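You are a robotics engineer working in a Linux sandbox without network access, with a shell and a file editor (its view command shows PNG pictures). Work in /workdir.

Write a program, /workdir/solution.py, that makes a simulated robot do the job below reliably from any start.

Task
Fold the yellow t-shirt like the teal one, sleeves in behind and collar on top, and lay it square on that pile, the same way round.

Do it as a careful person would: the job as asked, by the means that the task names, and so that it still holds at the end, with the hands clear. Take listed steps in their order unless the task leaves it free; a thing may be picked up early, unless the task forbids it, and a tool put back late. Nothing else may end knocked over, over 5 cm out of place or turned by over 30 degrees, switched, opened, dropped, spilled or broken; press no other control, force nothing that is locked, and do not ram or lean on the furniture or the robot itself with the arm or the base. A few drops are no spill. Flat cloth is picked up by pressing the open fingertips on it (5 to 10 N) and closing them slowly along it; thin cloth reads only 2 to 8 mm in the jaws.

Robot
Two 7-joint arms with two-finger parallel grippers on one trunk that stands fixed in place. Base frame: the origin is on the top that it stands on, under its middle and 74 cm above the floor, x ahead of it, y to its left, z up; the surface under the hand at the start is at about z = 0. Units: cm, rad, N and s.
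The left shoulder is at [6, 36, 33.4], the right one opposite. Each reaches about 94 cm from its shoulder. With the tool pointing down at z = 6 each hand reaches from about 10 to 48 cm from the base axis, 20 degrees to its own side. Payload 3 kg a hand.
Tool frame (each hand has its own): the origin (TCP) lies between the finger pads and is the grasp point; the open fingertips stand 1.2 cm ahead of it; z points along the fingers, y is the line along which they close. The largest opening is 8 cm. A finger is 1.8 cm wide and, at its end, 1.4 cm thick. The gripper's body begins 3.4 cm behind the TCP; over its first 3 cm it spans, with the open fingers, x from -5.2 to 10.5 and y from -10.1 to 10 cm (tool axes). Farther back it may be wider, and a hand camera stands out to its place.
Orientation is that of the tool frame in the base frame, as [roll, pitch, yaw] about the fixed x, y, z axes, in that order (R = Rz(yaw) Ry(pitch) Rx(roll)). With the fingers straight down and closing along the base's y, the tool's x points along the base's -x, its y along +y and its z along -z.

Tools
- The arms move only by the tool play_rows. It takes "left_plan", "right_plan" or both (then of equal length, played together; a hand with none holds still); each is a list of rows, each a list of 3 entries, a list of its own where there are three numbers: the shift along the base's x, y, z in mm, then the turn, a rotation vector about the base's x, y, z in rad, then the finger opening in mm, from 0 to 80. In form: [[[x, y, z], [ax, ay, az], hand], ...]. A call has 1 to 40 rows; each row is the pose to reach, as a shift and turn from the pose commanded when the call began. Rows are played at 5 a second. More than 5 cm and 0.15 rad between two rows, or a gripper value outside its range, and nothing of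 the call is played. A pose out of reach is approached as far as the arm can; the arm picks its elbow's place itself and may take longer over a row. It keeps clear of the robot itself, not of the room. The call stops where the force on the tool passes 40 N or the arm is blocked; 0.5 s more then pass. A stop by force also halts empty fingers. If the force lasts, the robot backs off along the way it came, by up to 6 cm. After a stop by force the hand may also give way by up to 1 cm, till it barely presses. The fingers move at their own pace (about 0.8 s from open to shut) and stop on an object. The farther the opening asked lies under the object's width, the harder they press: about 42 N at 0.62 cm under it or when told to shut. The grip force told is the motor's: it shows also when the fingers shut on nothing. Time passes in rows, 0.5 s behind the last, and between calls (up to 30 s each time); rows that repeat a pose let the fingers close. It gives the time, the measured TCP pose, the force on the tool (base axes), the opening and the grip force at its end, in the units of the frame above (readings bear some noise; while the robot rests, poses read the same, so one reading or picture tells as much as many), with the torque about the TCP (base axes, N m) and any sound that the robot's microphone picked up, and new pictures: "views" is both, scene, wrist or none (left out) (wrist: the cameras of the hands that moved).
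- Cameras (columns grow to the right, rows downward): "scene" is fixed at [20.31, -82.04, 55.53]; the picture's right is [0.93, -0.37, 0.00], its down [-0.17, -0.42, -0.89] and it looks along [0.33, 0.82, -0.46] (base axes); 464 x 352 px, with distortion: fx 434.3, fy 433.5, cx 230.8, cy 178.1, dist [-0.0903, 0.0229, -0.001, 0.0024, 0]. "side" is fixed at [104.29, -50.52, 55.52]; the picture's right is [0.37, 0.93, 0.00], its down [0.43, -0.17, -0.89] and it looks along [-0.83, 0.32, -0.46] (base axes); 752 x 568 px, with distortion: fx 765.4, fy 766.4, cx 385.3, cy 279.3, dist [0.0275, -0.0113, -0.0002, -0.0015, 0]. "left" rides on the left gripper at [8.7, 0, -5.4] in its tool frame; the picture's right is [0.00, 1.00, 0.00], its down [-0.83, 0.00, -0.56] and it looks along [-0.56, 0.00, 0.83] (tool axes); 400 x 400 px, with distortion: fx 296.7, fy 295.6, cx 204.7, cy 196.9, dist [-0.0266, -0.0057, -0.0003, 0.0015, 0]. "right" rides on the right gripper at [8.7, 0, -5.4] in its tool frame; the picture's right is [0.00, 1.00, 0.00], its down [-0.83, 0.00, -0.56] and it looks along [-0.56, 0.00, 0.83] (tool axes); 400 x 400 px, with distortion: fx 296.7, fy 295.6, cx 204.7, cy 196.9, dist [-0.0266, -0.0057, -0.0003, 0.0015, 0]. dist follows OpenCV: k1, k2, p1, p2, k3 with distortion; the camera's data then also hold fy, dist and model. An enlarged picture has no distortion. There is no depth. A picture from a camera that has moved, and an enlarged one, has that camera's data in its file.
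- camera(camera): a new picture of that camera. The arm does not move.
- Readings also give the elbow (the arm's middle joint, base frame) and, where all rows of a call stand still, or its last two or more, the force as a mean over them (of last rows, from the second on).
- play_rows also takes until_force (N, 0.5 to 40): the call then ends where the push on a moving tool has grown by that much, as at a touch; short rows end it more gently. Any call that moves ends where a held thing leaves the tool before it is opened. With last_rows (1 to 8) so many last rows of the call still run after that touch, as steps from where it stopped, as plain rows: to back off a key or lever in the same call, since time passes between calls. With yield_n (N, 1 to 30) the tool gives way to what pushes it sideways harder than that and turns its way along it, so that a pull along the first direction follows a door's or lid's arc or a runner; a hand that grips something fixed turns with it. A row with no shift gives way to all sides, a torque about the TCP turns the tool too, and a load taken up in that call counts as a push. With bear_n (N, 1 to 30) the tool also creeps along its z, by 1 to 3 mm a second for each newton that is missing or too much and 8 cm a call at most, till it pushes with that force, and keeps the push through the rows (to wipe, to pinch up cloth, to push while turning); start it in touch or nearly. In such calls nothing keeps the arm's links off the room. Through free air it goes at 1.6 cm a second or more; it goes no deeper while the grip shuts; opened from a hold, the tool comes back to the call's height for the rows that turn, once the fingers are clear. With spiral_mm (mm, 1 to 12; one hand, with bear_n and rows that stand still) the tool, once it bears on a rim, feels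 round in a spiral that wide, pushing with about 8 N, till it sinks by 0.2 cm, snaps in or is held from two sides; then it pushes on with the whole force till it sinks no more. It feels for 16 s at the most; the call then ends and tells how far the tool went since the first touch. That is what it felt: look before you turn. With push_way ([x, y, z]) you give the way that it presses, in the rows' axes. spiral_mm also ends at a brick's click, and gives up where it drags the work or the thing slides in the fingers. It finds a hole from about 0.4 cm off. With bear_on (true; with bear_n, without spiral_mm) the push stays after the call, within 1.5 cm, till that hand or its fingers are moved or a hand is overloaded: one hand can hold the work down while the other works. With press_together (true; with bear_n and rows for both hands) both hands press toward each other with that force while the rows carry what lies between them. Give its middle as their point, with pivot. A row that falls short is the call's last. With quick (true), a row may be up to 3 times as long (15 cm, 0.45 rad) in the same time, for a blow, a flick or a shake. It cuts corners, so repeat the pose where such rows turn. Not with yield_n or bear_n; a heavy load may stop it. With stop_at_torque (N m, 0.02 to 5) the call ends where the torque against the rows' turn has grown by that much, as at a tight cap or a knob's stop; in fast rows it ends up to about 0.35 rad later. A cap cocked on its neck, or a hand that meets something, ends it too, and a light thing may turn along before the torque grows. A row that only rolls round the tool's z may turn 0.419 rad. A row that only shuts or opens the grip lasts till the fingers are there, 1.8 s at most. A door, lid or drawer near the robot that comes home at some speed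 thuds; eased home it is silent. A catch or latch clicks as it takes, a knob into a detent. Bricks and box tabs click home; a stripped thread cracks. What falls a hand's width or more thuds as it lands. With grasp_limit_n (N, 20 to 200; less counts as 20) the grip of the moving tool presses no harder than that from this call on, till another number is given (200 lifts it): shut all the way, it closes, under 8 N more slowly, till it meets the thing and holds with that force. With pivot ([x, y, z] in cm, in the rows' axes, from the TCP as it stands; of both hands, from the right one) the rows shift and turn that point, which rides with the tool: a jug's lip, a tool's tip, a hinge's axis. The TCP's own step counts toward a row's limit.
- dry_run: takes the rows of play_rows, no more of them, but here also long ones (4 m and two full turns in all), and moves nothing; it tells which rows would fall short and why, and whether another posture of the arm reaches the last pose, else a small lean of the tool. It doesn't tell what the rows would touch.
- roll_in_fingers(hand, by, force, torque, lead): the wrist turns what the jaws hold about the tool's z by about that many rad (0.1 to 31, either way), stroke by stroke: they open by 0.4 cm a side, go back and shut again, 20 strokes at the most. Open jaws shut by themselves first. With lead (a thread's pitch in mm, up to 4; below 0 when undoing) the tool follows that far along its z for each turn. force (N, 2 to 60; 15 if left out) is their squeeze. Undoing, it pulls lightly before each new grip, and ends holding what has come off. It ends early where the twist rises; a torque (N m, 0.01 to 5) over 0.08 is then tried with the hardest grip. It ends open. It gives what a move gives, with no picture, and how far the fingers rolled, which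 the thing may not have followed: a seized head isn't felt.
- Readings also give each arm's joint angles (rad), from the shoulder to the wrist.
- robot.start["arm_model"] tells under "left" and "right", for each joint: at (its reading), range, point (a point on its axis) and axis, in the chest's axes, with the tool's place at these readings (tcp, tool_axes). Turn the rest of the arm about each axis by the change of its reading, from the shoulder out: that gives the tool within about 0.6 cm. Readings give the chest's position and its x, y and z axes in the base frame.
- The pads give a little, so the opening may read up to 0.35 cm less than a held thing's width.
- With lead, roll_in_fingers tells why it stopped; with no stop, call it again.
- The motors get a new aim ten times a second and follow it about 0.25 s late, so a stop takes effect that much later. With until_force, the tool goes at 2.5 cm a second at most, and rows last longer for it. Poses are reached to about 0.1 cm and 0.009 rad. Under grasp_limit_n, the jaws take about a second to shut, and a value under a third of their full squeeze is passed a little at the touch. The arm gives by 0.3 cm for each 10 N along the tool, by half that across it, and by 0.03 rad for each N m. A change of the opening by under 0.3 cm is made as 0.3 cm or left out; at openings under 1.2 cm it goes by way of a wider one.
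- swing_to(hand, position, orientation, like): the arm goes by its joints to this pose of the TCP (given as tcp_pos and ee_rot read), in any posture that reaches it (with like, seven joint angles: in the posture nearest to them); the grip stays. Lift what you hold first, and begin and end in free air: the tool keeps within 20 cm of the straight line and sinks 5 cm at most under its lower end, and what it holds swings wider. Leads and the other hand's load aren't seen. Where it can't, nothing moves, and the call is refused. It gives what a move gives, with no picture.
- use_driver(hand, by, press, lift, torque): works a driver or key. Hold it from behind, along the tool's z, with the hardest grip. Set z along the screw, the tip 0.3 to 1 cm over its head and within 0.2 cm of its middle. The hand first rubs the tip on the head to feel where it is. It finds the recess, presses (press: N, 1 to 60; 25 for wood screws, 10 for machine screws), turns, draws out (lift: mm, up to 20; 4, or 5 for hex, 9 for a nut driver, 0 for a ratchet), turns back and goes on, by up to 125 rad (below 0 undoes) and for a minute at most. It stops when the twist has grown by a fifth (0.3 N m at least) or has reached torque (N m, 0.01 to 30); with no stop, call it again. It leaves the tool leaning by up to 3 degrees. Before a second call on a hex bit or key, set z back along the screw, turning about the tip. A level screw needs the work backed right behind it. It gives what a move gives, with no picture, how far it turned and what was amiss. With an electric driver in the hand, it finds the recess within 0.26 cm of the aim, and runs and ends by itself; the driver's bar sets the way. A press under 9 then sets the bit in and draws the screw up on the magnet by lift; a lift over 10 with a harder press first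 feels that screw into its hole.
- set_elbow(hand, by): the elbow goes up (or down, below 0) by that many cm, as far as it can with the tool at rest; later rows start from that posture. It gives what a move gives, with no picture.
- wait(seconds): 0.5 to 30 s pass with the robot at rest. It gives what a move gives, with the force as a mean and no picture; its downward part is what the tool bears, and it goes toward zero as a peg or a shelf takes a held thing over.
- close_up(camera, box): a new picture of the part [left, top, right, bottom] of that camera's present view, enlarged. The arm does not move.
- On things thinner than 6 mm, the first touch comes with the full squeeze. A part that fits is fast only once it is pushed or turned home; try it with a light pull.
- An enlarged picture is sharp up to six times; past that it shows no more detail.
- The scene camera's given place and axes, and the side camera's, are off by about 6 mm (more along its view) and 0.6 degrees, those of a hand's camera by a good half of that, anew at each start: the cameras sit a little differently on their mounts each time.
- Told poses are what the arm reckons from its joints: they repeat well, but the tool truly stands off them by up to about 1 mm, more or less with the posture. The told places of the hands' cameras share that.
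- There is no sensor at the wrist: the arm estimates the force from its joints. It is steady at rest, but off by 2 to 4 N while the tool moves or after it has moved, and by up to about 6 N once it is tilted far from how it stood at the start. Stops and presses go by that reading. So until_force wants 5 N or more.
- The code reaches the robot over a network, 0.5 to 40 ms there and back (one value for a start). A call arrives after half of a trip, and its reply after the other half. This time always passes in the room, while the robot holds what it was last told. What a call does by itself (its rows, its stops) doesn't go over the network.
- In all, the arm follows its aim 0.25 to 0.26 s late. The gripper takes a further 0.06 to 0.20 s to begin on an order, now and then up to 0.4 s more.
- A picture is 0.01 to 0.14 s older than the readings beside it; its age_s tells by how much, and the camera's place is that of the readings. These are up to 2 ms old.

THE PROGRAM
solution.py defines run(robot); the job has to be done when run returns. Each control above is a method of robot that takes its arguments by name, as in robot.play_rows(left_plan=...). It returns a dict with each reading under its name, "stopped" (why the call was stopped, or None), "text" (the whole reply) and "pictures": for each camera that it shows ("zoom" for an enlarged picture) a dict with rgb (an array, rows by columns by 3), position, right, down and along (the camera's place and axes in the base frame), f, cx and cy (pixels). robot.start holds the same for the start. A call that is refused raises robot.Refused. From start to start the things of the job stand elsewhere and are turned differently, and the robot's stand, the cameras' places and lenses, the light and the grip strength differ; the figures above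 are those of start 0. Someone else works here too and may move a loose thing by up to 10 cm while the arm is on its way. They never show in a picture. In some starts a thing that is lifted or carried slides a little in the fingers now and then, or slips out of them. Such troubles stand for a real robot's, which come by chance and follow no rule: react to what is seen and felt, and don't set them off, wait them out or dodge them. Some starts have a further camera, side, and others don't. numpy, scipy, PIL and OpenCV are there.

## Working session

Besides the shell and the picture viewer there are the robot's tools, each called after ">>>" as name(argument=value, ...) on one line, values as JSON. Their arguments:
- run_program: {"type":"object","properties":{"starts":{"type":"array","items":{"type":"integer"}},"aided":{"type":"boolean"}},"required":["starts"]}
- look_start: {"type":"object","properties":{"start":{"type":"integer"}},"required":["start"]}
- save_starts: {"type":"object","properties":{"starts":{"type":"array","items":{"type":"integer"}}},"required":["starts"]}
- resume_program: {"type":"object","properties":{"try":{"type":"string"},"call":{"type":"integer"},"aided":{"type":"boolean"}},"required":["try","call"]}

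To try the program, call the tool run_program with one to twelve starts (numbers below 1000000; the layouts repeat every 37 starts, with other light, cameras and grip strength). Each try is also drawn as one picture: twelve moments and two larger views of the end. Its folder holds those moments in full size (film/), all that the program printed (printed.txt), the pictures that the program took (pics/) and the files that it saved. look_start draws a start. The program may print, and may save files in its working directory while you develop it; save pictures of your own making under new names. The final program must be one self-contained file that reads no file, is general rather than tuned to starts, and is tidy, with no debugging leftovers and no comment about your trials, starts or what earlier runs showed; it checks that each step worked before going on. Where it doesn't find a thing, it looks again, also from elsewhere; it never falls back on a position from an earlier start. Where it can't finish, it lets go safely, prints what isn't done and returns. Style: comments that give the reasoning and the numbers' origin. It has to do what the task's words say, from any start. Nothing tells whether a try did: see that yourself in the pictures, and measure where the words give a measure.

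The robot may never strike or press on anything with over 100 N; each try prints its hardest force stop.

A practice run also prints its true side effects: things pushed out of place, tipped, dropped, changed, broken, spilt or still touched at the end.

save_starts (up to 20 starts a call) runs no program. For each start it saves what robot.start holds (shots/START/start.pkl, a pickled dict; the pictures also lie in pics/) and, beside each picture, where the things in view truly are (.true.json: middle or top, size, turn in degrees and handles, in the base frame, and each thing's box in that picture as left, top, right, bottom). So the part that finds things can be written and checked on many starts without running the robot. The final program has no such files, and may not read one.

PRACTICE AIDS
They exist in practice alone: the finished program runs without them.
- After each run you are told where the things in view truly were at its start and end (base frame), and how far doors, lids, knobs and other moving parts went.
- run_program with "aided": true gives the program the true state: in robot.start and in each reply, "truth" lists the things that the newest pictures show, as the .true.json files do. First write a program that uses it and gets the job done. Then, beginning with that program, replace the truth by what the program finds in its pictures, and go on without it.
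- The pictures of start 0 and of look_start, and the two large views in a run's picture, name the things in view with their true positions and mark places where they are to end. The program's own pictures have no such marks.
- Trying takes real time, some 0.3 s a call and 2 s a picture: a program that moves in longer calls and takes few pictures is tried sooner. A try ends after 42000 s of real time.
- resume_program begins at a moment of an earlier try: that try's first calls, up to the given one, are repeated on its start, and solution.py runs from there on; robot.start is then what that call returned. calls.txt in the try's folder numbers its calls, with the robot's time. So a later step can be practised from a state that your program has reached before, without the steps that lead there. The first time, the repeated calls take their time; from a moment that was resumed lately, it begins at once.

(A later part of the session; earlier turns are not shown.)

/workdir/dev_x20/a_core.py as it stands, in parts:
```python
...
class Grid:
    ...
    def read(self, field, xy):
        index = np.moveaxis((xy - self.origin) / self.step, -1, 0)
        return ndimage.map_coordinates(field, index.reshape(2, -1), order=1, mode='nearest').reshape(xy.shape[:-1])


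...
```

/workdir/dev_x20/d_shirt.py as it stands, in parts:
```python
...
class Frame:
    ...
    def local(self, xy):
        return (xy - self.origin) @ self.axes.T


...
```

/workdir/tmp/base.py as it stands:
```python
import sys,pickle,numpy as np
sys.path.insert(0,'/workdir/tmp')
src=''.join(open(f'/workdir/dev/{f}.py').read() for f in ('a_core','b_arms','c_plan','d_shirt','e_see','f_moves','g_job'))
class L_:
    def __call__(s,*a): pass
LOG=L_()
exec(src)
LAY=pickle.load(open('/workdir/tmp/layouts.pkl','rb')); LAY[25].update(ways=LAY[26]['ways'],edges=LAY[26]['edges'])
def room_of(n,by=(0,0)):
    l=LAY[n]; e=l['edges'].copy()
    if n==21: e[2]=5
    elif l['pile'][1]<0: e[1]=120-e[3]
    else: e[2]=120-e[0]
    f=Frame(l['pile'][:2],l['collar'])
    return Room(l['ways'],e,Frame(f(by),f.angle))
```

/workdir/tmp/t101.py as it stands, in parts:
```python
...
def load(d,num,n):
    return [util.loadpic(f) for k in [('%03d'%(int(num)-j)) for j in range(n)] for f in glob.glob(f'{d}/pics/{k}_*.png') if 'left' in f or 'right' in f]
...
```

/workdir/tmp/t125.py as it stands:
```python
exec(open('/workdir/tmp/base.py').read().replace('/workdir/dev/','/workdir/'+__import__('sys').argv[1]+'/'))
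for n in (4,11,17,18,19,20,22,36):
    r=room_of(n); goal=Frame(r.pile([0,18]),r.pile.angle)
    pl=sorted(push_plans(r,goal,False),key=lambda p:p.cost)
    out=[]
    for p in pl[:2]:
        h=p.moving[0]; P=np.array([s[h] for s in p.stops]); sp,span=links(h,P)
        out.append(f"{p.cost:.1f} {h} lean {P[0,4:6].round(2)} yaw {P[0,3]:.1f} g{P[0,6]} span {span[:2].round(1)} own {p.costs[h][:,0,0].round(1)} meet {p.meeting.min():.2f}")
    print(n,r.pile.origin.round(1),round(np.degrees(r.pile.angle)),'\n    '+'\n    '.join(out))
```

```bash
cd /workdir && grep -E "   pile|TEAL " runs/032_start351/log.txt | cut -c1-100 | head -40; python tmp/t125.py dev; grep -E "^(PUSH |room)" runs/03[012]_start*/log.txt | grep -B1 PUSH | grep -A2 -E "room.*\[2[0-9]\.[0-9]+, -[34]" | cut -c1-170
```

```text
WATCH cone TEAL [25.7, -44.0, 3.1] -43.0
   pile 0.52 ([-1.2, 0.9], np.float64(-0.5))
   pile 0.53 ([-1.3, 0.9], np.float64(-1.0))
   pile inf None
   pile inf None
   pile 0.25 ([-2.1, 1.0], np.float64(0.8))
   pile 0.5 ([0.1, 0.2], np.float64(0.3))
   pile 0.51 ([0.1, 0.2], np.float64(0.1))
   pile 0.49 ([0.1, 0.1], np.float64(-0.4))
WATCH cone TEAL [25.7, -44.0, 3.1] -43.0
   pile inf None
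WATCH cone TEAL [25.7, -44.0, 3.1] -43.0
   pile inf None
WATCH cone TEAL [25.7, -44.0, 3.1] -43.0
   pile inf None
4 [ 26.1 -46.5] 46 
    3.1 right lean [0.11 0.52] yaw -2.3 g0.0 span [25.9 24.8] own [0.9 0.5 1.  2.5 3. ] meet 0.00
    81.0 right lean [0.31 0.32] yaw -2.3 g80.0 span [22.3 21.1] own [  1.1   3.   43.8 117.3  56.2] meet 0.00
11 [ 25.7 -44.3] 44 
    14.7 right lean [0.13 0.51] yaw -2.4 g0.0 span [23.3 22.2] own [ 1.1  1.2  9.  19.4 11.1] meet 0.00
    472.0 right lean [0.32 0.31] yaw -2.4 g80.0 span [19.8 18.8] own [ 15.6  55.9 501.5 664.2 159.6] meet 0.00
17 [ 25.7 -44.5] 48 
    7.8 right lean [0.09 0.52] yaw -2.3 g0.0 span [24.5 23.4] own [0.9 0.6 3.1 9.5 7.8] meet 0.00
    286.4 right lean [0.3  0.33] yaw -2.3 g80.0 span [21.1 19.9] own [  3.7  13.5 186.9 416.7 157.5] meet 0.00
18 [ 25.7 -44. ] 47 
    12.0 right lean [0.1  0.52] yaw -2.3 g0.0 span [23.8 22.7] own [ 1.   0.9  5.9 15.6 10.5] meet 0.00
    416.4 right lean [0.31 0.33] yaw -2.3 g80.0 span [20.4 19.3] own [  8.   30.1 345.  599.7 180.3] meet 0.00
19 [ 27.  -46.5] 45 
    2.7 right lean [0.12 0.52] yaw -2.4 g0.0 span [25.8 24.7] own [0.9 0.5 0.9 1.8 2.4] meet 0.00
    50.4 right lean [0.32 0.32] yaw -2.4 g80.0 span [22.1 21.1] own [ 1.3  3.3 35.9 72.2 28. ] meet 0.00
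20 [ 25.9 -45.5] 45 
    5.5 right lean [0.12 0.52] yaw -2.4 g0.0 span [24.6 23.6] own [0.9 0.6 2.4 6.3 5.4] meet 0.00
    190.1 right lean [0.32 0.32] yaw -2.4 g80.0 span [21.1 20. ] own [  3.4  11.8 140.8 274.5  95.1] meet 0.00
22 [ 26.9 -45.7] 47 
    3.0 right lean [0.1  0.52] yaw -2.3 g0.0 span [25.6 24.6] own [0.9 0.5 1.  2.3 2.8] meet 0.00
    70.9 right lean [0.31 0.33] yaw -2.3 g80.0 span [22.  20.9] own [  1.4   4.   47.6 102.2  40.9] meet 0.00
36 [ 26.3 -44.9] 48 
    4.5 right lean [0.09 0.52] yaw -2.3 g0.0 span [25.  23.9] own [0.9 0.5 1.8 4.8 4.6] meet 0.00
    153.4 right lean [0.3  0.33] yaw -2.3 g80.0 span [21.5 20.4] own [  2.3   7.7 100.4 222.4  86.9] meet 0.00
runs/030_start222/log.txt:room 0.11 [40.0, 40.0, 29.0, 78.0] [27.55, -47.6] 44
runs/030_start222/log.txt:PUSH right [-0.0, 15.0] lean 0.53 yaw -3.14 at [-0.66, -12.69]
runs/030_start222/log.txt:PUSH right [-0.32, -15.06] lean 0.45 yaw 0.0 at [0.07, 12.69]
--
runs/030_start229/log.txt:room 0.1 [39.0, 37.0, 30.0, 79.0] [29.54, -46.93] 51
runs/030_start229/log.txt:PUSH right [0.0, 15.0] lean 0.53 yaw -3.14 at [-0.66, -12.69]
runs/030_start229/log.txt:PUSH left [3.41, 2.84] lean 0.0 yaw -1.57 at [-10.15, -0.0]
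--
runs/030_start239/log.txt:room 0.09 [39.0, 39.0, 30.0, 68.0] [25.62, -44.64] 48
runs/030_start239/log.txt:PUSH right [0.0, 18.0] lean 0.53 yaw -3.14 at [-0.66, -12.69]
runs/030_start239/log.txt:PUSH right [-1.03, -18.01] lean 0.45 yaw 0.0 at [0.08, 12.68]
runs/030_start242/log.txt:room 0.11 [39.0, 35.0, 31.0, 78.0] [25.93, -45.79] 46
runs/030_start242/log.txt:PUSH right [-0.0, 18.0] lean 0.53 yaw -3.14 at [-0.66, -12.69]
runs/030_start242/log.txt:PUSH right [-0.81, -18.05] lean 0.45 yaw 0.0 at [0.09, 12.68]
--
runs/030_start250/log.txt:room 0.11 [40.0, 37.0, 29.0, 78.0] [28.92, -49.14] 53
runs/030_start250/log.txt:PUSH right [0.0, 18.0] lean 0.45 yaw 3.14 at [-0.0, -12.69]
runs/030_start250/log.txt:PUSH right [-1.04, -18.05] lean 0.45 yaw 0.0 at [0.02, 12.69]
--
runs/032_start337/log.txt:room 0.29 [40.0, 40.0, 30.0, 67.0] [25.89, -46.64] 47
runs/032_start337/log.txt:PUSH right [-0.0, 18.0] lean 0.53 yaw -3.14 at [-0.66, -12.69]
runs/032_start337/log.txt:PUSH right [-1.21, -18.28] lean 0.45 yaw 0.0 at [0.08, 12.68]
--
runs/032_start344/log.txt:room 0.08 [40.0, 40.0, 29.0, 68.0] [25.6, -43.91] 45
runs/032_start344/log.txt:PUSH right [0.0, 18.0] lean 0.53 yaw -3.14 at [-0.66, -12.69]
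runs/032_start344/log.txt:PUSH right [-1.04, -18.22] lean 0.45 yaw 0.0 at [0.06, 12.69]
--
runs/032_start352/log.txt:room 0.17 [39.0, 39.0, 30.0, 69.0] [27.52, -46.74] 46
runs/032_start352/log.txt:PUSH right [-0.0, 15.0] lean 0.53 yaw -3.14 at [-0.66, -12.69]
runs/032_start352/log.txt:PUSH right [-0.58, -15.16] lean 0.45 yaw 0.0 at [0.09, 12.68]
--
runs/032_start360/log.txt:room 0.09 [39.0, 39.0, 30.0, 78.0] [28.08, -48.59] 48
runs/032_start360/log.txt:PUSH right [0.0, 15.0] lean 0.53 yaw -3.14 at [-0.66, -12.69]
runs/032_start360/log.txt:PUSH right [-0.77, -15.47] lean 0.45 yaw 0.0 at [0.04, 12.69]
runs/032_start369/log.txt:room 0.11 [40.0, 36.0, 29.0, 68.0] [26.37, -45.24] 49
runs/032_start369/log.txt:PUSH right [0.0, 18.0] lean 0.53 yaw -3.14 at [-0.66, -12.69]
runs/032_start369/log.txt:PUSH right [-0.52, -17.1] lean 0.45 yaw 0.0 at [0.09, 12.68]
```

```bash
cd /workdir && python -c "
import pickle,glob
f=sorted(glob.glob('shots/*/start.pkl'))[0]
s=pickle.load(open(f,'rb'))
for h in ('left','right'):
    m=s['arm_model'][h]
    print(h,[j['range'] for j in (m['joints'] if 'joints' in m else m)] if isinstance(m,(list,dict)) else m)
"; grep -hE "   dry" runs/03[12]_start*/log.txt | grep -oE "\[\"?'?[^0-9-][^;]*" | sort | uniq -c | sort -rn | head -20; grep -hE "^   pile 0\.[0-4]" runs/03[012]_start*/log.txt | python -c "
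import sys,re,ast
for l in sys.stdin:
    m=re.match(r'   pile (\S+) \((\[.*?\]), np.float64\((.*?)\)',l)
    f=float(m[1]); d=ast.literal_eval(m[2])
    if f<0.45 and (d[0]**2+d[1]**2)**.5>1.5: print(f,d,m[3],end=' | ')
"
```

```text
    153 ['the arm would meet the other arm
    146 ["the arm would meet the robot's body
    127 ['joint 1, 2 at its end (1 is at the shoulder)
     98 ['joint 1 at its end (1 is at the shoulder)
0.11 [-1.8, -0.0] 7.7 | 0.13 [-0.5, -1.9] -2.7 | 0.39 [-1.4, 1.2] -1.3 | 0.33 [-1.9, 0.3] 177.8 | 0.39 [-1.5, 1.1] -0.7 | 0.12 [-2.8, -0.4] 11.3 | 0.11 [1.4, -1.3] -5.8 | 0.19 [-0.2, 1.6] 1.4 | 0.12 [-1.5, -0.1] 8.3 | 0.12 [-2.1, -0.1] 9.4 | 0.11 [-0.3, -1.5] 3.4 | 0.25 [-2.1, 1.0] 0.8 | 0.11 [-1.9, 0.0] 9.4 | 0.21 [-1.0, 1.5] 0.8 | 0.12 [-2.3, -0.3] 9.5 | Traceback (most recent call last):
  File "<string>", line 7, in <module>
    print(h,[j['range'] for j in (m['joints'] if 'joints' in m else m)] if isinstance(m,(list,dict)) else m)
             ~^^^^^^^^^
TypeError: string indices must be integers, not 'str'
```

```bash
cd /workdir && sed -E 's/ e[0-9]+ / /g; s/real=[0-9]+ //' runs/032_start354/log.txt | awk '/^strip collar/{f=1} f' | grep -vE "TRUTH|TEAL|PICS" | uniq -c | head -90 | cut -c1-240
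```

```text
      1 strip collar 0.21 [-0.83, 0.4] -0.01 edges [[7.8, 7.8, 7.9, 8.0, 8.1, 8.1, 8.2, 8.0, 8.1, 8.0, 8.2, 8.6], [7.5, 7.8, 8.0, 8.1, 8.3, 8.3, 8.3, 8.2, 8.1, 8.2, 8.3, 8.3]] bottom [-43.3, -43.39]
      1 m56 t=180.0 rows=swing l:[33.6, 4.3, 17.0, -2.2, -0.3, -0.3] F[-1.5, -1.2, 1.4] w7.96 q[1.3,-0.1,-0.5,2.6,0.7,0.6,-2.0]  
      1 m57 t=182.5 rows=swing r:[18.3, -11.2, 17.8, 0.9, -0.2, -0.2] F[0.4, 0.3, 0.0] w7.97 q[1.1,-0.4,0.0,2.9,0.1,0.9,0.1]  
      1    dry left stop 4 of 7 [44.3, -18.0, 12.7, -2.2, -0.3, -0.3] ['joint 1, 2 at its end (1 is at the shoulder); short by 1.7 cm and 0.07 rad']
      1    dry left stop 5 of 7 [45.9, -19.2, 9.3, -2.2, 0.1, -0.3] ['joint 1, 2 at its end (1 is at the shoulder); short by 2.1 cm and 0.105 rad']
      1    dry left stop 4 of 7 [44.1, -17.7, 12.7, -2.2, 0.2, -0.2] ['joint 1, 2 at its end (1 is at the shoulder); short by 2.7 cm and 0.105 rad']
      1    dry left stop 4 of 7 [40.5, -15.0, 14.7, -2.2, -0.1, -0.2] ['joint 1 at its end (1 is at the shoulder); short by 0.5 cm and 0.035 rad']
      1    dry left stop 5 of 7 [46.9, -20.0, 7.0, -2.2, 0.3, -0.4] ['joint 1, 2 at its end (1 is at the shoulder); short by 2.9 cm and 0.0 rad']
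      1    dry left stop 4 of 7 [41.3, -15.7, 14.2, -2.2, -0.2, -0.2] ['joint 1 at its end (1 is at the shoulder); short by 0.4 cm and 0.0 rad']
      1    dry left stop 5 of 7 [45.4, -18.8, 10.2, -2.2, 0.1, -0.3] ['joint 1, 2 at its end (1 is at the shoulder); short by 1.6 cm and 0.122 rad']
      1    dry left stop 4 of 7 [40.6, -15.0, 14.6, -2.2, 0.1, -0.2] ['joint 1 at its end (1 is at the shoulder); short by 0.3 cm and 0.017 rad']
      1    dry left stop 5 of 7 [44.9, -18.3, 11.0, -2.2, 0.3, -0.4] ['joint 1, 2 at its end (1 is at the shoulder); short by 0.5 cm and 0.035 rad']
      1    dry left stop 4 of 7 [41.5, -15.9, 14.2, -2.2, -0.3, -0.1] ['joint 1 at its end (1 is at the shoulder); short by 3.1 cm and 0.105 rad']
      1    dry left stop 4 of 7 [44.1, -17.7, 12.7, -2.2, 0.2, -0.2] ['joint 1, 2 at its end (1 is at the shoulder); short by 2.1 cm and 0.035 rad']
      1    dry left stop 4 of 7 [44.3, -18.0, 12.7, -2.2, -0.3, -0.3] ['joint 1 at its end (1 is at the shoulder); short by 2.6 cm and 0.0 rad']
      1    dry left stop 5 of 7 [45.5, -18.8, 9.8, -2.2, 0.3, -0.4] ['joint 1, 2 at its end (1 is at the shoulder); short by 1.1 cm and 0.017 rad']
      1    dry left stop 5 of 7 [45.9, -19.2, 9.3, -2.2, 0.1, -0.4] ['joint 1, 2 at its end (1 is at the shoulder); short by 1.5 cm and 0.087 rad']
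      1    dry left stop 4 of 7 [40.6, -15.0, 14.6, -2.2, 0.1, -0.2] ['joint 1 at its end (1 is at the shoulder); short by 0.3 cm and 0.017 rad']
      1    dry left stop 5 of 7 [44.7, -18.2, 11.2, -2.2, 0.3, -0.3] ['joint 1 at its end (1 is at the shoulder); short by 0.7 cm and 0.035 rad']
      1    dry left stop 4 of 7 [41.5, -15.9, 14.2, -2.2, -0.3, -0.1] ['joint 1 at its end (1 is at the shoulder); short by 3.1 cm and 0.105 rad']
      1    dry left stop 4 of 7 [44.3, -18.0, 12.7, -2.2, -0.3, -0.3] ['joint 1, 2 at its end (1 is at the shoulder); short by 1.7 cm and 0.07 rad']
      1    dry left stop 5 of 7 [44.7, -18.1, 11.4, -2.2, 0.2, -0.4] ['joint 1, 2 at its end (1 is at the shoulder); short by 0.4 cm and 0.035 rad']
      1    dry left stop 4 of 7 [44.1, -17.7, 12.7, -2.2, 0.2, -0.2] ['joint 1, 2 at its end (1 is at the shoulder); short by 2.7 cm and 0.105 rad']
      1    dry left stop 5 of 7 [46.9, -20.0, 7.0, -2.2, 0.3, -0.4] ['joint 1, 2 at its end (1 is at the shoulder); short by 2.9 cm and 0.0 rad']
      1    dry left stop 4 of 7 [42.5, -16.5, 13.6, -2.2, -0.1, -0.3] ['joint 1 at its end (1 is at the shoulder); short by 0.8 cm and 0.035 rad']
      1    dry left stop 5 of 7 [45.4, -18.8, 10.2, -2.2, 0.1, -0.3] ['joint 1, 2 at its end (1 is at the shoulder); short by 1.6 cm and 0.122 rad']
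      1 m58 t=185.2 rows=swing l:[29.6, 11.3, 17.0, -2.2, -0.3, -0.3] F[0.5, -3.1, 0.4] w7.96 q[1.1,-0.3,-0.5,2.9,0.5,0.6,-2.0]  
      1 m59 t=186.2 rows=swing r:[20.4, -7.8, 17.8, 0.9, -0.2, -0.2] F[-0.7, -0.9, 0.8] w7.97 q[1.1,-0.3,0.0,2.8,0.1,0.9,0.1]  
      1    dry left stop 4 of 7 [41.5, -15.9, 14.2, -2.2, -0.3, -0.1] ['joint 1 at its end (1 is at the shoulder); short by 3.1 cm and 0.105 rad']
      1    dry left stop 4 of 7 [40.6, -15.0, 14.6, -2.2, 0.1, -0.2] ['joint 1 at its end (1 is at the shoulder); short by 0.3 cm and 0.017 rad']
      1    dry left stop 5 of 7 [45.9, -19.2, 9.3, -2.2, 0.1, -0.4] ['joint 1, 2 at its end (1 is at the shoulder); short by 1.6 cm and 0.087 rad']
      1    dry left stop 5 of 7 [45.5, -18.8, 9.8, -2.2, 0.3, -0.4] ['joint 1, 2 at its end (1 is at the shoulder); short by 1.3 cm and 0.035 rad']
      1    dry left stop 4 of 7 [44.3, -18.0, 12.7, -2.2, -0.3, -0.3] ['joint 1, 2 at its end (1 is at the shoulder); short by 2.7 cm and 0.0 rad']
      1    dry left stop 4 of 7 [44.1, -17.7, 12.7, -2.2, 0.2, -0.2] ['joint 1 at its end (1 is at the shoulder); short by 2.1 cm and 0.035 rad']
      1    dry left stop 4 of 7 [41.5, -15.9, 14.2, -2.2, -0.3, -0.1] ['joint 1 at its end (1 is at the shoulder); short by 3.1 cm and 0.105 rad']
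      1    dry left stop 5 of 7 [44.7, -18.2, 11.2, -2.2, 0.3, -0.3] ['joint 1, 2 at its end (1 is at the shoulder); short by 0.6 cm and 0.035 rad']
      1    dry left stop 4 of 7 [41.3, -15.7, 14.2, -2.7, -0.4, -0.2] ['joint 1 at its end (1 is at the shoulder); short by 3.6 cm and 0.0 rad']
      1    dry left stop 4 of 7 [38.4, -13.5, 15.8, -2.7, -0.4, -0.1] ['joint 1 at its end (1 is at the shoulder); short by 1.6 cm and 0.035 rad']
      1    dry left stop 1 of 7 [21.7, 0.7, 5.6, -1.7, -0.1, -0.4] ['joint 1 at its end (1 is at the shoulder); short by 4.4 cm and 0.0 rad']
      1    dry left stop 4 of 7 [40.6, -15.0, 14.6, -2.2, 0.1, -0.2] ['joint 1 at its end (1 is at the shoulder); short by 0.3 cm and 0.017 rad']
      1 m60 t=188.2 rows=swing l:[31.7, 8.6, 17.0, -2.7, -0.4, -0.2] F[-1.0, -0.4, 0.5] w7.96 q[0.9,-0.1,-0.2,2.7,0.5,0.8,-2.4]  
      1 m61 t=189.2 rows=swing r:[18.3, -11.2, 17.8, 0.9, -0.2, -0.2] F[-0.2, 1.1, 0.1] w7.97 q[1.1,-0.4,0.0,2.9,0.1,0.9,0.1]  
      1    dry left stop 5 of 7 [45.6, -18.9, 9.8, -2.7, 0.1, -0.4] ['joint 1, 2 at its end (1 is at the shoulder); short by 1.6 cm and 0.105 rad']
      1    dry left stop 4 of 7 [42.4, -16.4, 13.6, -2.7, 0.1, -0.2] ['joint 1 at its end (1 is at the shoulder); short by 2.4 cm and 0.105 rad']
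      1    dry left stop 4 of 7 [42.8, -16.8, 13.4, -2.7, -0.3, -0.2] ['joint 1 at its end (1 is at the shoulder); short by 2.0 cm and 0.122 rad']
      1    dry left stop 5 of 7 [44.9, -18.3, 11.0, -2.7, 0.3, -0.4] ['joint 1, 2 at its end (1 is at the shoulder); short by 0.7 cm and 0.035 rad']
      1    dry left stop 1 of 7 [21.7, 0.7, 5.6, -1.7, -0.1, -0.4] ['joint 1 at its end (1 is at the shoulder); short by 4.2 cm and 0.0 rad']
      1    dry left stop 4 of 7 [38.4, -13.5, 15.8, -2.7, -0.4, -0.1] ['joint 1 at its end (1 is at the shoulder); short by 1.6 cm and 0.035 rad']
      1    dry left stop 4 of 7 [40.6, -15.0, 14.6, -2.7, 0.1, -0.2] ['joint 1 at its end (1 is at the shoulder); short by 0.3 cm and 0.017 rad']
      1    dry left stop 5 of 7 [44.8, -18.3, 11.0, -2.7, 0.3, -0.3] ['joint 1 at its end (1 is at the shoulder); short by 0.9 cm and 0.052 rad']
      1    dry left stop 5 of 7 [46.9, -20.0, 7.0, -2.7, 0.3, -0.4] ['joint 1, 2 at its end (1 is at the shoulder); short by 3.1 cm and 0.0 rad']
      1    dry left stop 5 of 7 [44.7, -18.1, 11.4, -2.7, 0.2, -0.4] ['joint 1, 2 at its end (1 is at the shoulder); short by 0.4 cm and 0.035 rad']
      1    dry left stop 4 of 7 [41.3, -15.7, 14.2, -2.7, -0.3, -0.1] ['joint 1 at its end (1 is at the shoulder); short by 4.1 cm and 0.052 rad']
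      1    dry left stop 4 of 7 [44.1, -17.7, 12.7, -2.7, 0.2, -0.2] ['joint 1, 2 at its end (1 is at the shoulder); short by 2.2 cm and 0.035 rad']
      1    dry left stop 4 of 7 [38.4, -13.5, 15.8, -2.7, -0.4, -0.1] ['joint 1 at its end (1 is at the shoulder); short by 1.6 cm and 0.035 rad']
      1    dry left stop 5 of 7 [45.5, -18.8, 9.8, -2.7, 0.3, -0.4] ['joint 1, 2 at its end (1 is at the shoulder); short by 1.3 cm and 0.035 rad']
      1    dry left stop 4 of 7 [40.6, -15.0, 14.6, -2.7, 0.1, -0.2] ['joint 1 at its end (1 is at the shoulder); short by 0.3 cm and 0.017 rad']
      1    dry left stop 4 of 7 [41.3, -15.7, 14.2, -2.7, -0.4, -0.2] ['joint 1 at its end (1 is at the shoulder); short by 3.6 cm and 0.0 rad']
      1    dry left stop 5 of 7 [45.6, -18.9, 9.8, -2.7, 0.1, -0.4] ['joint 1, 2 at its end (1 is at the shoulder); short by 1.6 cm and 0.105 rad']
      1    dry left stop 5 of 7 [44.8, -18.3, 11.0, -2.7, 0.3, -0.3] ['joint 1 at its end (1 is at the shoulder); short by 0.9 cm and 0.052 rad']
      1    dry left stop 4 of 7 [44.3, -18.0, 12.7, -2.2, -0.3, -0.3] ['joint 1, 2 at its end (1 is at the shoulder); short by 2.7 cm and 0.0 rad']
      1    dry left stop 4 of 7 [39.8, -14.4, 15.0, -2.7, -0.1, -0.2] ['joint 1 at its end (1 is at the shoulder); short by 0.3 cm and 0.017 rad']
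      1    dry left stop 4 of 7 [42.4, -16.4, 13.6, -2.7, 0.1, -0.2] ['joint 1 at its end (1 is at the shoulder); short by 2.4 cm and 0.105 rad']
      1    dry left stop 5 of 7 [45.6, -18.9, 9.8, -2.7, 0.1, -0.3] ['joint 1, 2 at its end (1 is at the shoulder); short by 1.8 cm and 0.105 rad']
      1    clash ('left', 'right') stop 1
      1 plan cost 3.98 extra 0.0 tries 58 swings 5
      1 m62 t=192.8 rows=8 l:[23.6, 1.8, 9.7, -2.2, -0.3, -0.3] F[1.3, -1.2, 1.4] w5.46 q[1.1,0.1,0.0,2.7,1.2,0.4,-2.3] r:[12.0, -9.2, 10.2, 1.9, 0.1, -0.3] F[0.9, -1.2, -0.5] w5.47 q[1.2,-0.1,0.2,2.9,-0.2,0.6,-0.3]  
      1    still 0.04 0.0
      1    still 0.0 0.0
      1 m63 t=194.2 rows=4 l:[21.4, -1.2, 2.0, -2.2, -0.3, -0.3] F[1.5, -0.8, 2.1] w3.96 q[1.1,0.4,0.1,2.5,1.6,0.3,-2.6] r:[13.0, -11.7, 2.0, 1.9, 0.1, -0.3] F[0.1, 0.2, 2.0] w3.98 q[1.2,0.2,0.1,2.9,-0.7,0.3,-0.0]  
      1 m64 t=196.8 rows=4 l:[21.4, -1.1, 1.5, -2.2, -0.3, -0.3] F[-1.6, -0.7, 7.3] w0.15 q[1.1,0.4,0.1,2.5,1.6,0.3,-2.6] r:[13.0, -11.7, 1.8, 1.9, 0.1, -0.3] F[1.3, -0.2, 7.8] w0.34 q[1.2,0.2,0.1,2.9,-0.7,0.3,0.0] {'bear_n': 8, 'push_way':
      1 REPINCH ['left'] [0.15]
      1 m65 t=198.2 rows=2 l:[22.0, -0.3, 3.6, -2.2, -0.3, -0.3] F[0.7, -2.0, -0.8] w3.96 q[1.1,0.3,0.1,2.6,1.5,0.3,-2.5]  
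      1 m66 t=199.4 rows=3 l:[21.6, -1.0, 3.0, -2.2, -0.3, -0.3] F[0.6, -1.5, 1.4] w3.96 ERR1.2 q[1.1,0.3,0.1,2.6,1.5,0.3,-2.5]  
      1      | left hand out of reach, approached as far as the arm can: row 3 (row 3: the arm would meet the other arm; short by 1.2 cm and 0.0 rad)
      1 m67 t=200.1 rows=1 l:[21.6, -1.0, 3.1, -2.2, -0.3, -0.3] F[0.5, -1.5, 1.5] w3.96 ERR1.2 q[1.1,0.3,0.1,2.6,1.5,0.3,-2.5] {'bear_n': 8, 'push_way': [0, 0, -1]} 
      1      | left hand out of reach, approached as far as the arm can: row 1 (row 1: the arm would meet the robot's body; short by 1.2 cm and 0.0 rad)
      1 m68 t=200.8 rows=1 l:[21.6, -1.0, 3.1, -2.2, -0.3, -0.3] F[0.6, -1.4, 1.5] w3.96 ERR1.2 q[1.1,0.3,0.1,2.6,1.5,0.3,-2.5] {'bear_n': 8, 'push_way': [0, 0, -1]} 
      1      | left hand out of reach, approached as far as the arm can: row 1 (row 1: the arm would meet the robot's body; short by 1.2 cm and 0.0 rad)
      1 m69 t=202.1 rows=1 l:[21.6, -1.0, 3.1, -2.2, -0.3, -0.3] F[0.2, -0.8, 0.7] w0.0 ERR1.2 q[1.1,0.3,0.1,2.6,1.5,0.3,-2.5] {'bear_n': 8, 'push_way': [0, 0, -1]} 
      1      | left hand out of reach, approached as far as the arm can: row 1 (row 1: the arm would meet the robot's body; short by 1.2 cm and 0.0 rad)
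      1 m70 t=202.8 rows=1 l:[21.6, -1.0, 3.1, -2.2, -0.3, -0.3] F[0.1, -0.9, 0.6] w0.0 ERR1.2 q[1.1,0.3,0.1,2.6,1.5,0.3,-2.5] {'bear_n': 8, 'push_way': [0, 0, -1]} 
      1      | left hand out of reach, approached as far as the arm can: row 1 (row 1: the arm would meet the robot's body; short by 1.2 cm and 0.0 rad)
      1 REPINCH ['left'] [0.0]
      1 m71 t=204.3 rows=2 l:[22.2, -0.2, 5.4, -2.2, -0.3, -0.3] F[0.6, -2.0, -0.6] w4.0 q[1.1,0.2,0.1,2.6,1.4,0.3,-2.4]  
      1 m72 t=205.2 rows=2 l:[21.4, -1.2, 3.4, -2.2, -0.2, -0.3] F[0.0, -1.0, 1.3] w4.0 q[1.1,0.3,0.1,2.6,1.6,0.3,-2.5]  
      1      | left hand out of reach, approached as far as the arm can: row 2 (row 2: the arm would meet the other arm; short by 0.5 cm and 0.0 rad)
      1 m73 t=206.0 rows=1 l:[21.4, -1.1, 3.3, -2.2, -0.3, -0.3] F[0.3, -0.9, 1.0] w4.0 ERR1.4 q[1.1,0.3,0.1,2.6,1.6,0.3,-2.5]  
      1      | left hand out of reach, approached as far as the arm can: row 1 (row 1: the arm would meet the other arm; short by 1.4 cm and 0.0 rad)
      1 m74 t=206.7 rows=1 l:[21.4, -1.2, 3.3, -2.2, -0.3, -0.3] F[0.2, -0.9, 1.1] w4.0 ERR1.4 q[1.1,0.3,0.1,2.6,1.6,0.3,-2.5] {'bear_n': 8, 'push_way': [0, 0, -1]} 
```

```bash
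cd /workdir && python -c "
import pickle,glob
f=sorted(glob.glob('shots/*/start.pkl'))[0]
s=pickle.load(open(f,'rb'))
for h in ('left','right'):
    m=s['arm_model'][h]
    print(h,str(m)[:1800])
"; grep -hE "   dry.*joint 1" runs/03[012]_start*/log.txt | awk '{print $2,$7,$8}' | tr -d '[,' | awk '{printf "%s %d %d\n",$1,int($2/4)*4,int($3/4)*4}' | sort | uniq -c | sort -rn | head -30; grep -cE "   dry.*joint 1" runs/03[012]_start*/log.txt | grep -v ':0'
```

```text
left {'at': [0.62832, 0.05306, 0.09983, 1.971, -0.00524, 1.11841, 0.73077], 'range': [[-2.86234, 2.86234], [-1.72788, 1.72788], [-2.86234, 2.86234], [0.10472, 3.03687], [-2.86234, 2.86234], [-0.57596, 3.12414], [-3.64774, 2.07694]], 'point': [[6.0, 36.0, 0.0], [6.0, 36.0, 0.0], [7.35, 35.02, 31.56], [13.5, 29.53, 31.12], [41.94, 4.12, 21.74], [41.94, 4.12, 21.74], [48.49, -1.75, 11.03]], 'axis': [[0.0, 0.0, -1.0], [0.5877, 0.8091, 0.0], [-0.0429, 0.0311, -0.9986], [0.6653, 0.7466, -0.0053], [-0.6697, 0.5999, 0.4376], [0.667, 0.745, -0.0005], [0.0007, 0.0001, 1.0]], 'slides': [False, False, False, False, False, False, False], 'tcp': [48.49, -1.75, 1.03], 'tool_axes': [[-1.0, -0.0005, 0.0007], [-0.0005, 1.0, -0.0001], [-0.0007, -0.0001, -1.0]]}
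right {'at': [-0.33283, -0.29479, 0.00733, 2.44241, 0.00209, 0.99606, -0.32882], 'range': [[-2.86234, 2.86234], [-1.72788, 1.72788], [-2.86234, 2.86234], [0.10472, 3.03687], [-2.86234, 2.86234], [-0.57596, 3.12414], [-3.64774, 2.07694]], 'point': [[6.0, -36.0, 0.0], [6.0, -36.0, 0.0], [-2.68, -33.0, 30.24], [4.8, -35.52, 32.64], [39.55, -47.29, 18.61], [39.55, -47.29, 18.61], [47.86, -50.12, 7.89]], 'axis': [[0.0, 0.0, 1.0], [0.3266, 0.9451, 0.0], [-0.2746, 0.0949, 0.9569], [0.3201, 0.9474, -0.0021], [0.7937, -0.2694, -0.5454], [0.3211, 0.947, -0.0004], [-0.0021, 0.0003, -1.0]], 'slides': [False, False, False, False, False, False, False], 'tcp': [47.84, -50.11, -2.11], 'tool_axes': [[-1.0, -0.0019, 0.0021], [-0.0019, 1.0, 0.0003], [-0.0021, 0.0003, -1.0]]}
    172 left 40 -16
    104 left 44 -16
     56 left 36 -12
     38 left 40 -12
     10 left 20 0
      4 right 8 -8
      3 left 44 -20
      1 right 56 8
runs/030_start243/log.txt:163
runs/031_start269/log.txt:1
runs/032_start354/log.txt:224
```

```bash
cd /workdir && cat tmp/t111.py; time python tmp/t111.py 21 2; grep -hE "^(SIDE|waiting|docks|plan cost)" runs/032_start354/log.txt runs/030_start243/log.txt runs/032_start335/log.txt
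```

```text
exec(open('/workdir/tmp/base.py').read())
import time
def desc(s,y=-21): return f"{s.total:.1f} {s.frame([0,y]).round().astype(int).tolist()}/{np.degrees(s.frame.angle):.0f}{'+' if s.frame.sign>0 else '-'} d{s.lay.drag}"
def show(room,tag):
    print(tag,room.pile.origin.round(),'docks',[(round(float(c),1),home.local(d.origin).round().astype(int).tolist()) for c,d in sorted(room.docks,key=lambda d:d[0])[:3]])
    for kind in KINDS:
        best={}
        for h in HANDS:
            for s in sites(room,kind,h):
                best.setdefault((h[0],s.frame.sign) if kind=='side' else h[0],s)
        print('    ',kind,' | '.join(f"{k[0]} {desc(s,0 if kind=='wide' else -21)}" for k,s in sorted(best.items(),key=lambda kv:kv[1].total)),flush=True)
KINDS=os.environ.get('KINDS','side hem shoulders wide').split() if 'os' in dir() else None
import os
KINDS=os.environ.get('KINDS','side hem shoulders wide').split()
for n in map(int,sys.argv[1:]):
    r=room_of(n); home=r.pile
    rooms=list(waiting_rooms(r))
    for room in (rooms[1:] if home.origin[1]>0 and n!=21 else rooms[:1]):
        t=time.time(); room.docks=find_docks(room,home)
        show(room,f'{n} edges {r.edges[[0,3]]} waiting {home.local(room.pile.origin).round()}'); print('     %.0f s'%(time.time()-t))
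21 edges [65. 73.] waiting [0. 0.] [48. 27.] docks [(0.0, [0, 0]), (0.6, [-3, 0]), (0.6, [3, 0])]
     side r 2.2 [38, -14]/330+ d4 | l 2.9 [38, -12]/100- d14 | l 3.2 [44, -12]/60+ d9
     hem r 0.8 [39, -4]/350+ d11 | l 1.1 [34, -11]/110+ d11
     shoulders l 0.5 [35, -10]/250+ d11 | r 0.5 [39, -16]/290+ d11
     wide r 0.1 [25, -29]/200- d14 | l 0.4 [30, -28]/230+ d14
     29 s
2 edges [58. 40.] waiting [-30.  -0.] [ 22. -10.] docks [(0.0, [0, 0]), (0.5, [-3, 0]), (0.6, [-6, 0])]
     side r 9.0 [46, 20]/320- d4 | l 15.9 [42, 20]/120+ d9 | l 28.9 [38, 20]/110- d4 | r 57.4 [24, 20]/220+ d14
     hem r 1.9 [39, 16]/330+ d11 | l 5.0 [35, 13]/140+ d3
     shoulders r 4.2 [38, 11]/320+ d3 | l 4.7 [32, 13]/140+ d11
     wide r 2.2 [50, 28]/50+ d14 | l 2.5 [30, 20]/110+ d14
     18 s
2 edges [58. 40.] waiting [12. -0.] [52. 19.] docks [(0.0, [0, 0]), (0.5, [6, 0]), (0.5, [3, 0])]
     side l 7.1 [26, 4]/130- d14 | r 9.8 [26, 2]/290+ d14
     hem r 2.7 [31, 7]/310+ d11 | l 5.7 [29, 9]/130+ d3
     shoulders l 2.7 [27, 8]/130+ d11 | r 6.9 [33, 8]/110+ d11
     wide r 2.9 [25, 19]/150- d14 | l 4.7 [23, 11]/160+ d14
     19 s
docks [(0.3, [0.0, 0.0]), (0.9, [-3.0, -0.0]), (0.9, [3.0, 0.0]), (1.0, [-6.0, -0.0])]
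waiting [0.0, 0.0] 4.06
plan cost 0.42 extra 0.1 tries 0 swings 1
plan cost 0.18 extra 0.16 tries 0 swings 1
plan cost 0.98 extra 0.69 tries 0 swings 1
plan cost 3.09 extra 2.94 tries 0 swings 1
SIDE berth [36.0, -18.0] 320 1 drag 9 last True
plan cost 0.0 extra 0.0 tries 0 swings 1
plan cost 3.98 extra 0.0 tries 58 swings 5
plan cost 4.94 extra 0.0 tries 47 swings 7
plan cost 0.97 extra 0.14 tries 0 swings 1
plan cost 0.14 extra 0.1 tries 0 swings 1
plan cost 0.18 extra 0.16 tries 0 swings 1
docks [(0.3, [0.0, 0.0]), (0.9, [-3.0, -0.0]), (0.9, [3.0, 0.0]), (1.0, [-6.0, -0.0])]
waiting [0.0, 0.0] 3.03
plan cost 0.31 extra 0.02 tries 0 swings 1
plan cost 0.13 extra 0.09 tries 0 swings 1
plan cost 0.88 extra 0.62 tries 0 swings 1
plan cost 2.47 extra 2.35 tries 0 swings 1
SIDE berth [34.0, -16.0] 320 1 drag 14 last True
plan cost 0.02 extra 0.0 tries 0 swings 1
plan cost 5.15 extra 0.0 tries 47 swings 7
plan cost 0.02 extra 0.02 tries 0 swings 1
plan cost 0.13 extra 0.09 tries 0 swings 1
plan cost 0.06 extra 0.02 tries 0 swings 1
plan cost 0.32 extra 0.08 tries 0 swings 1
plan cost 0.66 extra 0.58 tries 0 swings 1
plan cost 2.83 extra 2.78 tries 0 swings 1
SIDE berth [34.0, -16.0] 320 1 drag 14 last True
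plan cost 0.04 extra 0.0 tries 0 swings 1
plan cost 2.88 extra 0.0 tries 30 swings 3
plan cost 1.33 extra 0.13 tries 0 swings 1
plan cost 0.03 extra 0.02 tries 0 swings 1
plan cost 0.13 extra 0.09 tries 0 swings 1
docks [(0.2, [0.0, 0.0]), (0.9, [3.0, 0.0]), (0.9, [-3.0, -0.0]), (1.0, [6.0, 0.0])]
waiting [0.0, 0.0] 41.38
docks [(1.2, [0.0, 0.0]), (1.7, [-3.0, -0.0]), (1.8, [-6.0, -0.0]), (1.8, [3.0, 0.0])]
waiting [-30.0, 0.0] 17.43
docks [(0.5, [0.0, 0.0]), (1.0, [6.0, 0.0]), (1.0, [3.0, 0.0]), (1.0, [9.0, -0.0])]
waiting [12.0, -0.0] 16.41
plan cost 0.0 extra 0.0 tries 0 swings 1
plan cost 3.04 extra 2.87 tries 1 swings 2
plan cost 3.0 extra 2.85 tries 0 swings 1
plan cost 3.0 extra 2.39 tries 0 swings 1
plan cost 11.67 extra 10.68 tries 0 swings 1
SIDE berth [26.0, 2.0] 290 1 drag 14 last True
plan cost 0.45 extra 0.0 tries 0 swings 1
plan cost 10.09 extra 0.0 tries 4 swings 4
plan cost 0.42 extra 0.12 tries 0 swings 1
plan cost 0.53 extra 0.22 tries 0 swings 1
real	1m7.896s
user	1m43.326s
sys	0m0.636s
```

```bash
cd /workdir && cat > tmp/t130.py <<'E'
exec(open('/workdir/tmp/base.py').read())
import glob,ast
for f in sorted(glob.glob('/workdir/runs/03[012]_start*/log.txt')):
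    berth=None
    for l in open(f):
        m=re.match(r'SIDE berth (\[.*?\]) (\d+) (-?1) drag (\d+)',l)
        if m: berth=Frame(ast.literal_eval(m[1]),np.radians(int(m[2])),int(m[3])); drag=m[4]
        m=re.match(r'LOOK strip TRUTH (\[\[.*?\]\]) neck (\[.*?\]) open (\S+) top (\S+) corners (.*)',l)
        if m and berth:
            c=berth.local(np.array(ast.literal_eval(m[5]))[:,:2]); n=berth.local(np.array(ast.literal_eval(m[2]))[:2])
            print(f[14:26],drag,'centre',c.mean(0).round(1),'neck',n.round(1)); berth=None
E
python tmp/t130.py
```

```text
030_start222 9 centre [ 2.9 -1.1] neck [ 0.8 20.1]
030_start223 14 centre [ 3.2 -2.4] neck [ 2.7 19.2]
030_start223 14 centre [ 4.  -2.5] neck [ 3.7 19.1]
030_start225 9 centre [ 3.4 -0.7] neck [ 0.5 19.8]
030_start227 4 centre [ 3.7 -0.6] neck [ 1.3 20.3]
030_start229 9 centre [ 3.  -0.9] neck [ 1.2 20.8]
030_start234 4 centre [ 2.6 -1.6] neck [-0.6 19.6]
030_start239 4 centre [ 2.2 -1.7] neck [-0. 19.]
030_start242 4 centre [ 3.5 -1.5] neck [ 0.4 19.4]
030_start243 14 centre [ 2.8 -0.3] neck [ 0.7 19.7]
030_start243 14 centre [ 3.6 -2.1] neck [ 0.4 19.1]
030_start250 9 centre [ 2.4 -2. ] neck [ 1.9 19.6]
030_start256 14 centre [ 2.5 -2.8] neck [ 0.3 18.5]
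031_start260 9 centre [ 2.7 -2. ] neck [ 1.9 18.9]
031_start265 4 centre [ 3.3 -1.6] neck [ 2.  19.3]
031_start267 14 centre [ 2.9 -2.2] neck [ 2.  18.9]
031_start269 4 centre [ 3.9 -0.9] neck [ 2.8 20. ]
031_start275 14 centre [ 3.4 -2. ] neck [ 2.2 19.8]
031_start280 9 centre [ 3.  -1.8] neck [ 1.  19.3]
031_start282 9 centre [ 2.9 -2. ] neck [ 0.1 18.4]
031_start293 9 centre [-3.3 -3.8] neck [ 2.2 20. ]
031_start309 14 centre [ 2.7 -1.8] neck [ 1.5 19.8]
032_start335 14 centre [ 3.1 -2.3] neck [ 0.9 18.7]
032_start337 4 centre [ 2.8 -2.3] neck [ 0.1 19.2]
032_start338 4 centre [ 2.7 -1.2] neck [-0.2 18.9]
032_start344 14 centre [ 2.6 -1.7] neck [ 0.7 19.2]
032_start346 14 centre [ 2.7 -1.4] neck [ 0.8 19.4]
032_start348 4 centre [ 2.6 -2.2] neck [ 0.5 19.1]
032_start351 4 centre [ 2.7 -1.3] neck [ 0.6 20.1]
032_start352 4 centre [ 2.7 -1.7] neck [-0.4 19.2]
032_start354 9 centre [ 2.4 -1.6] neck [ 1.  19.9]
032_start360 4 centre [ 2.6 -1.7] neck [ 0.5 20. ]
032_start369 4 centre [ 2.9 -1.4] neck [ 1.  19.8]
```

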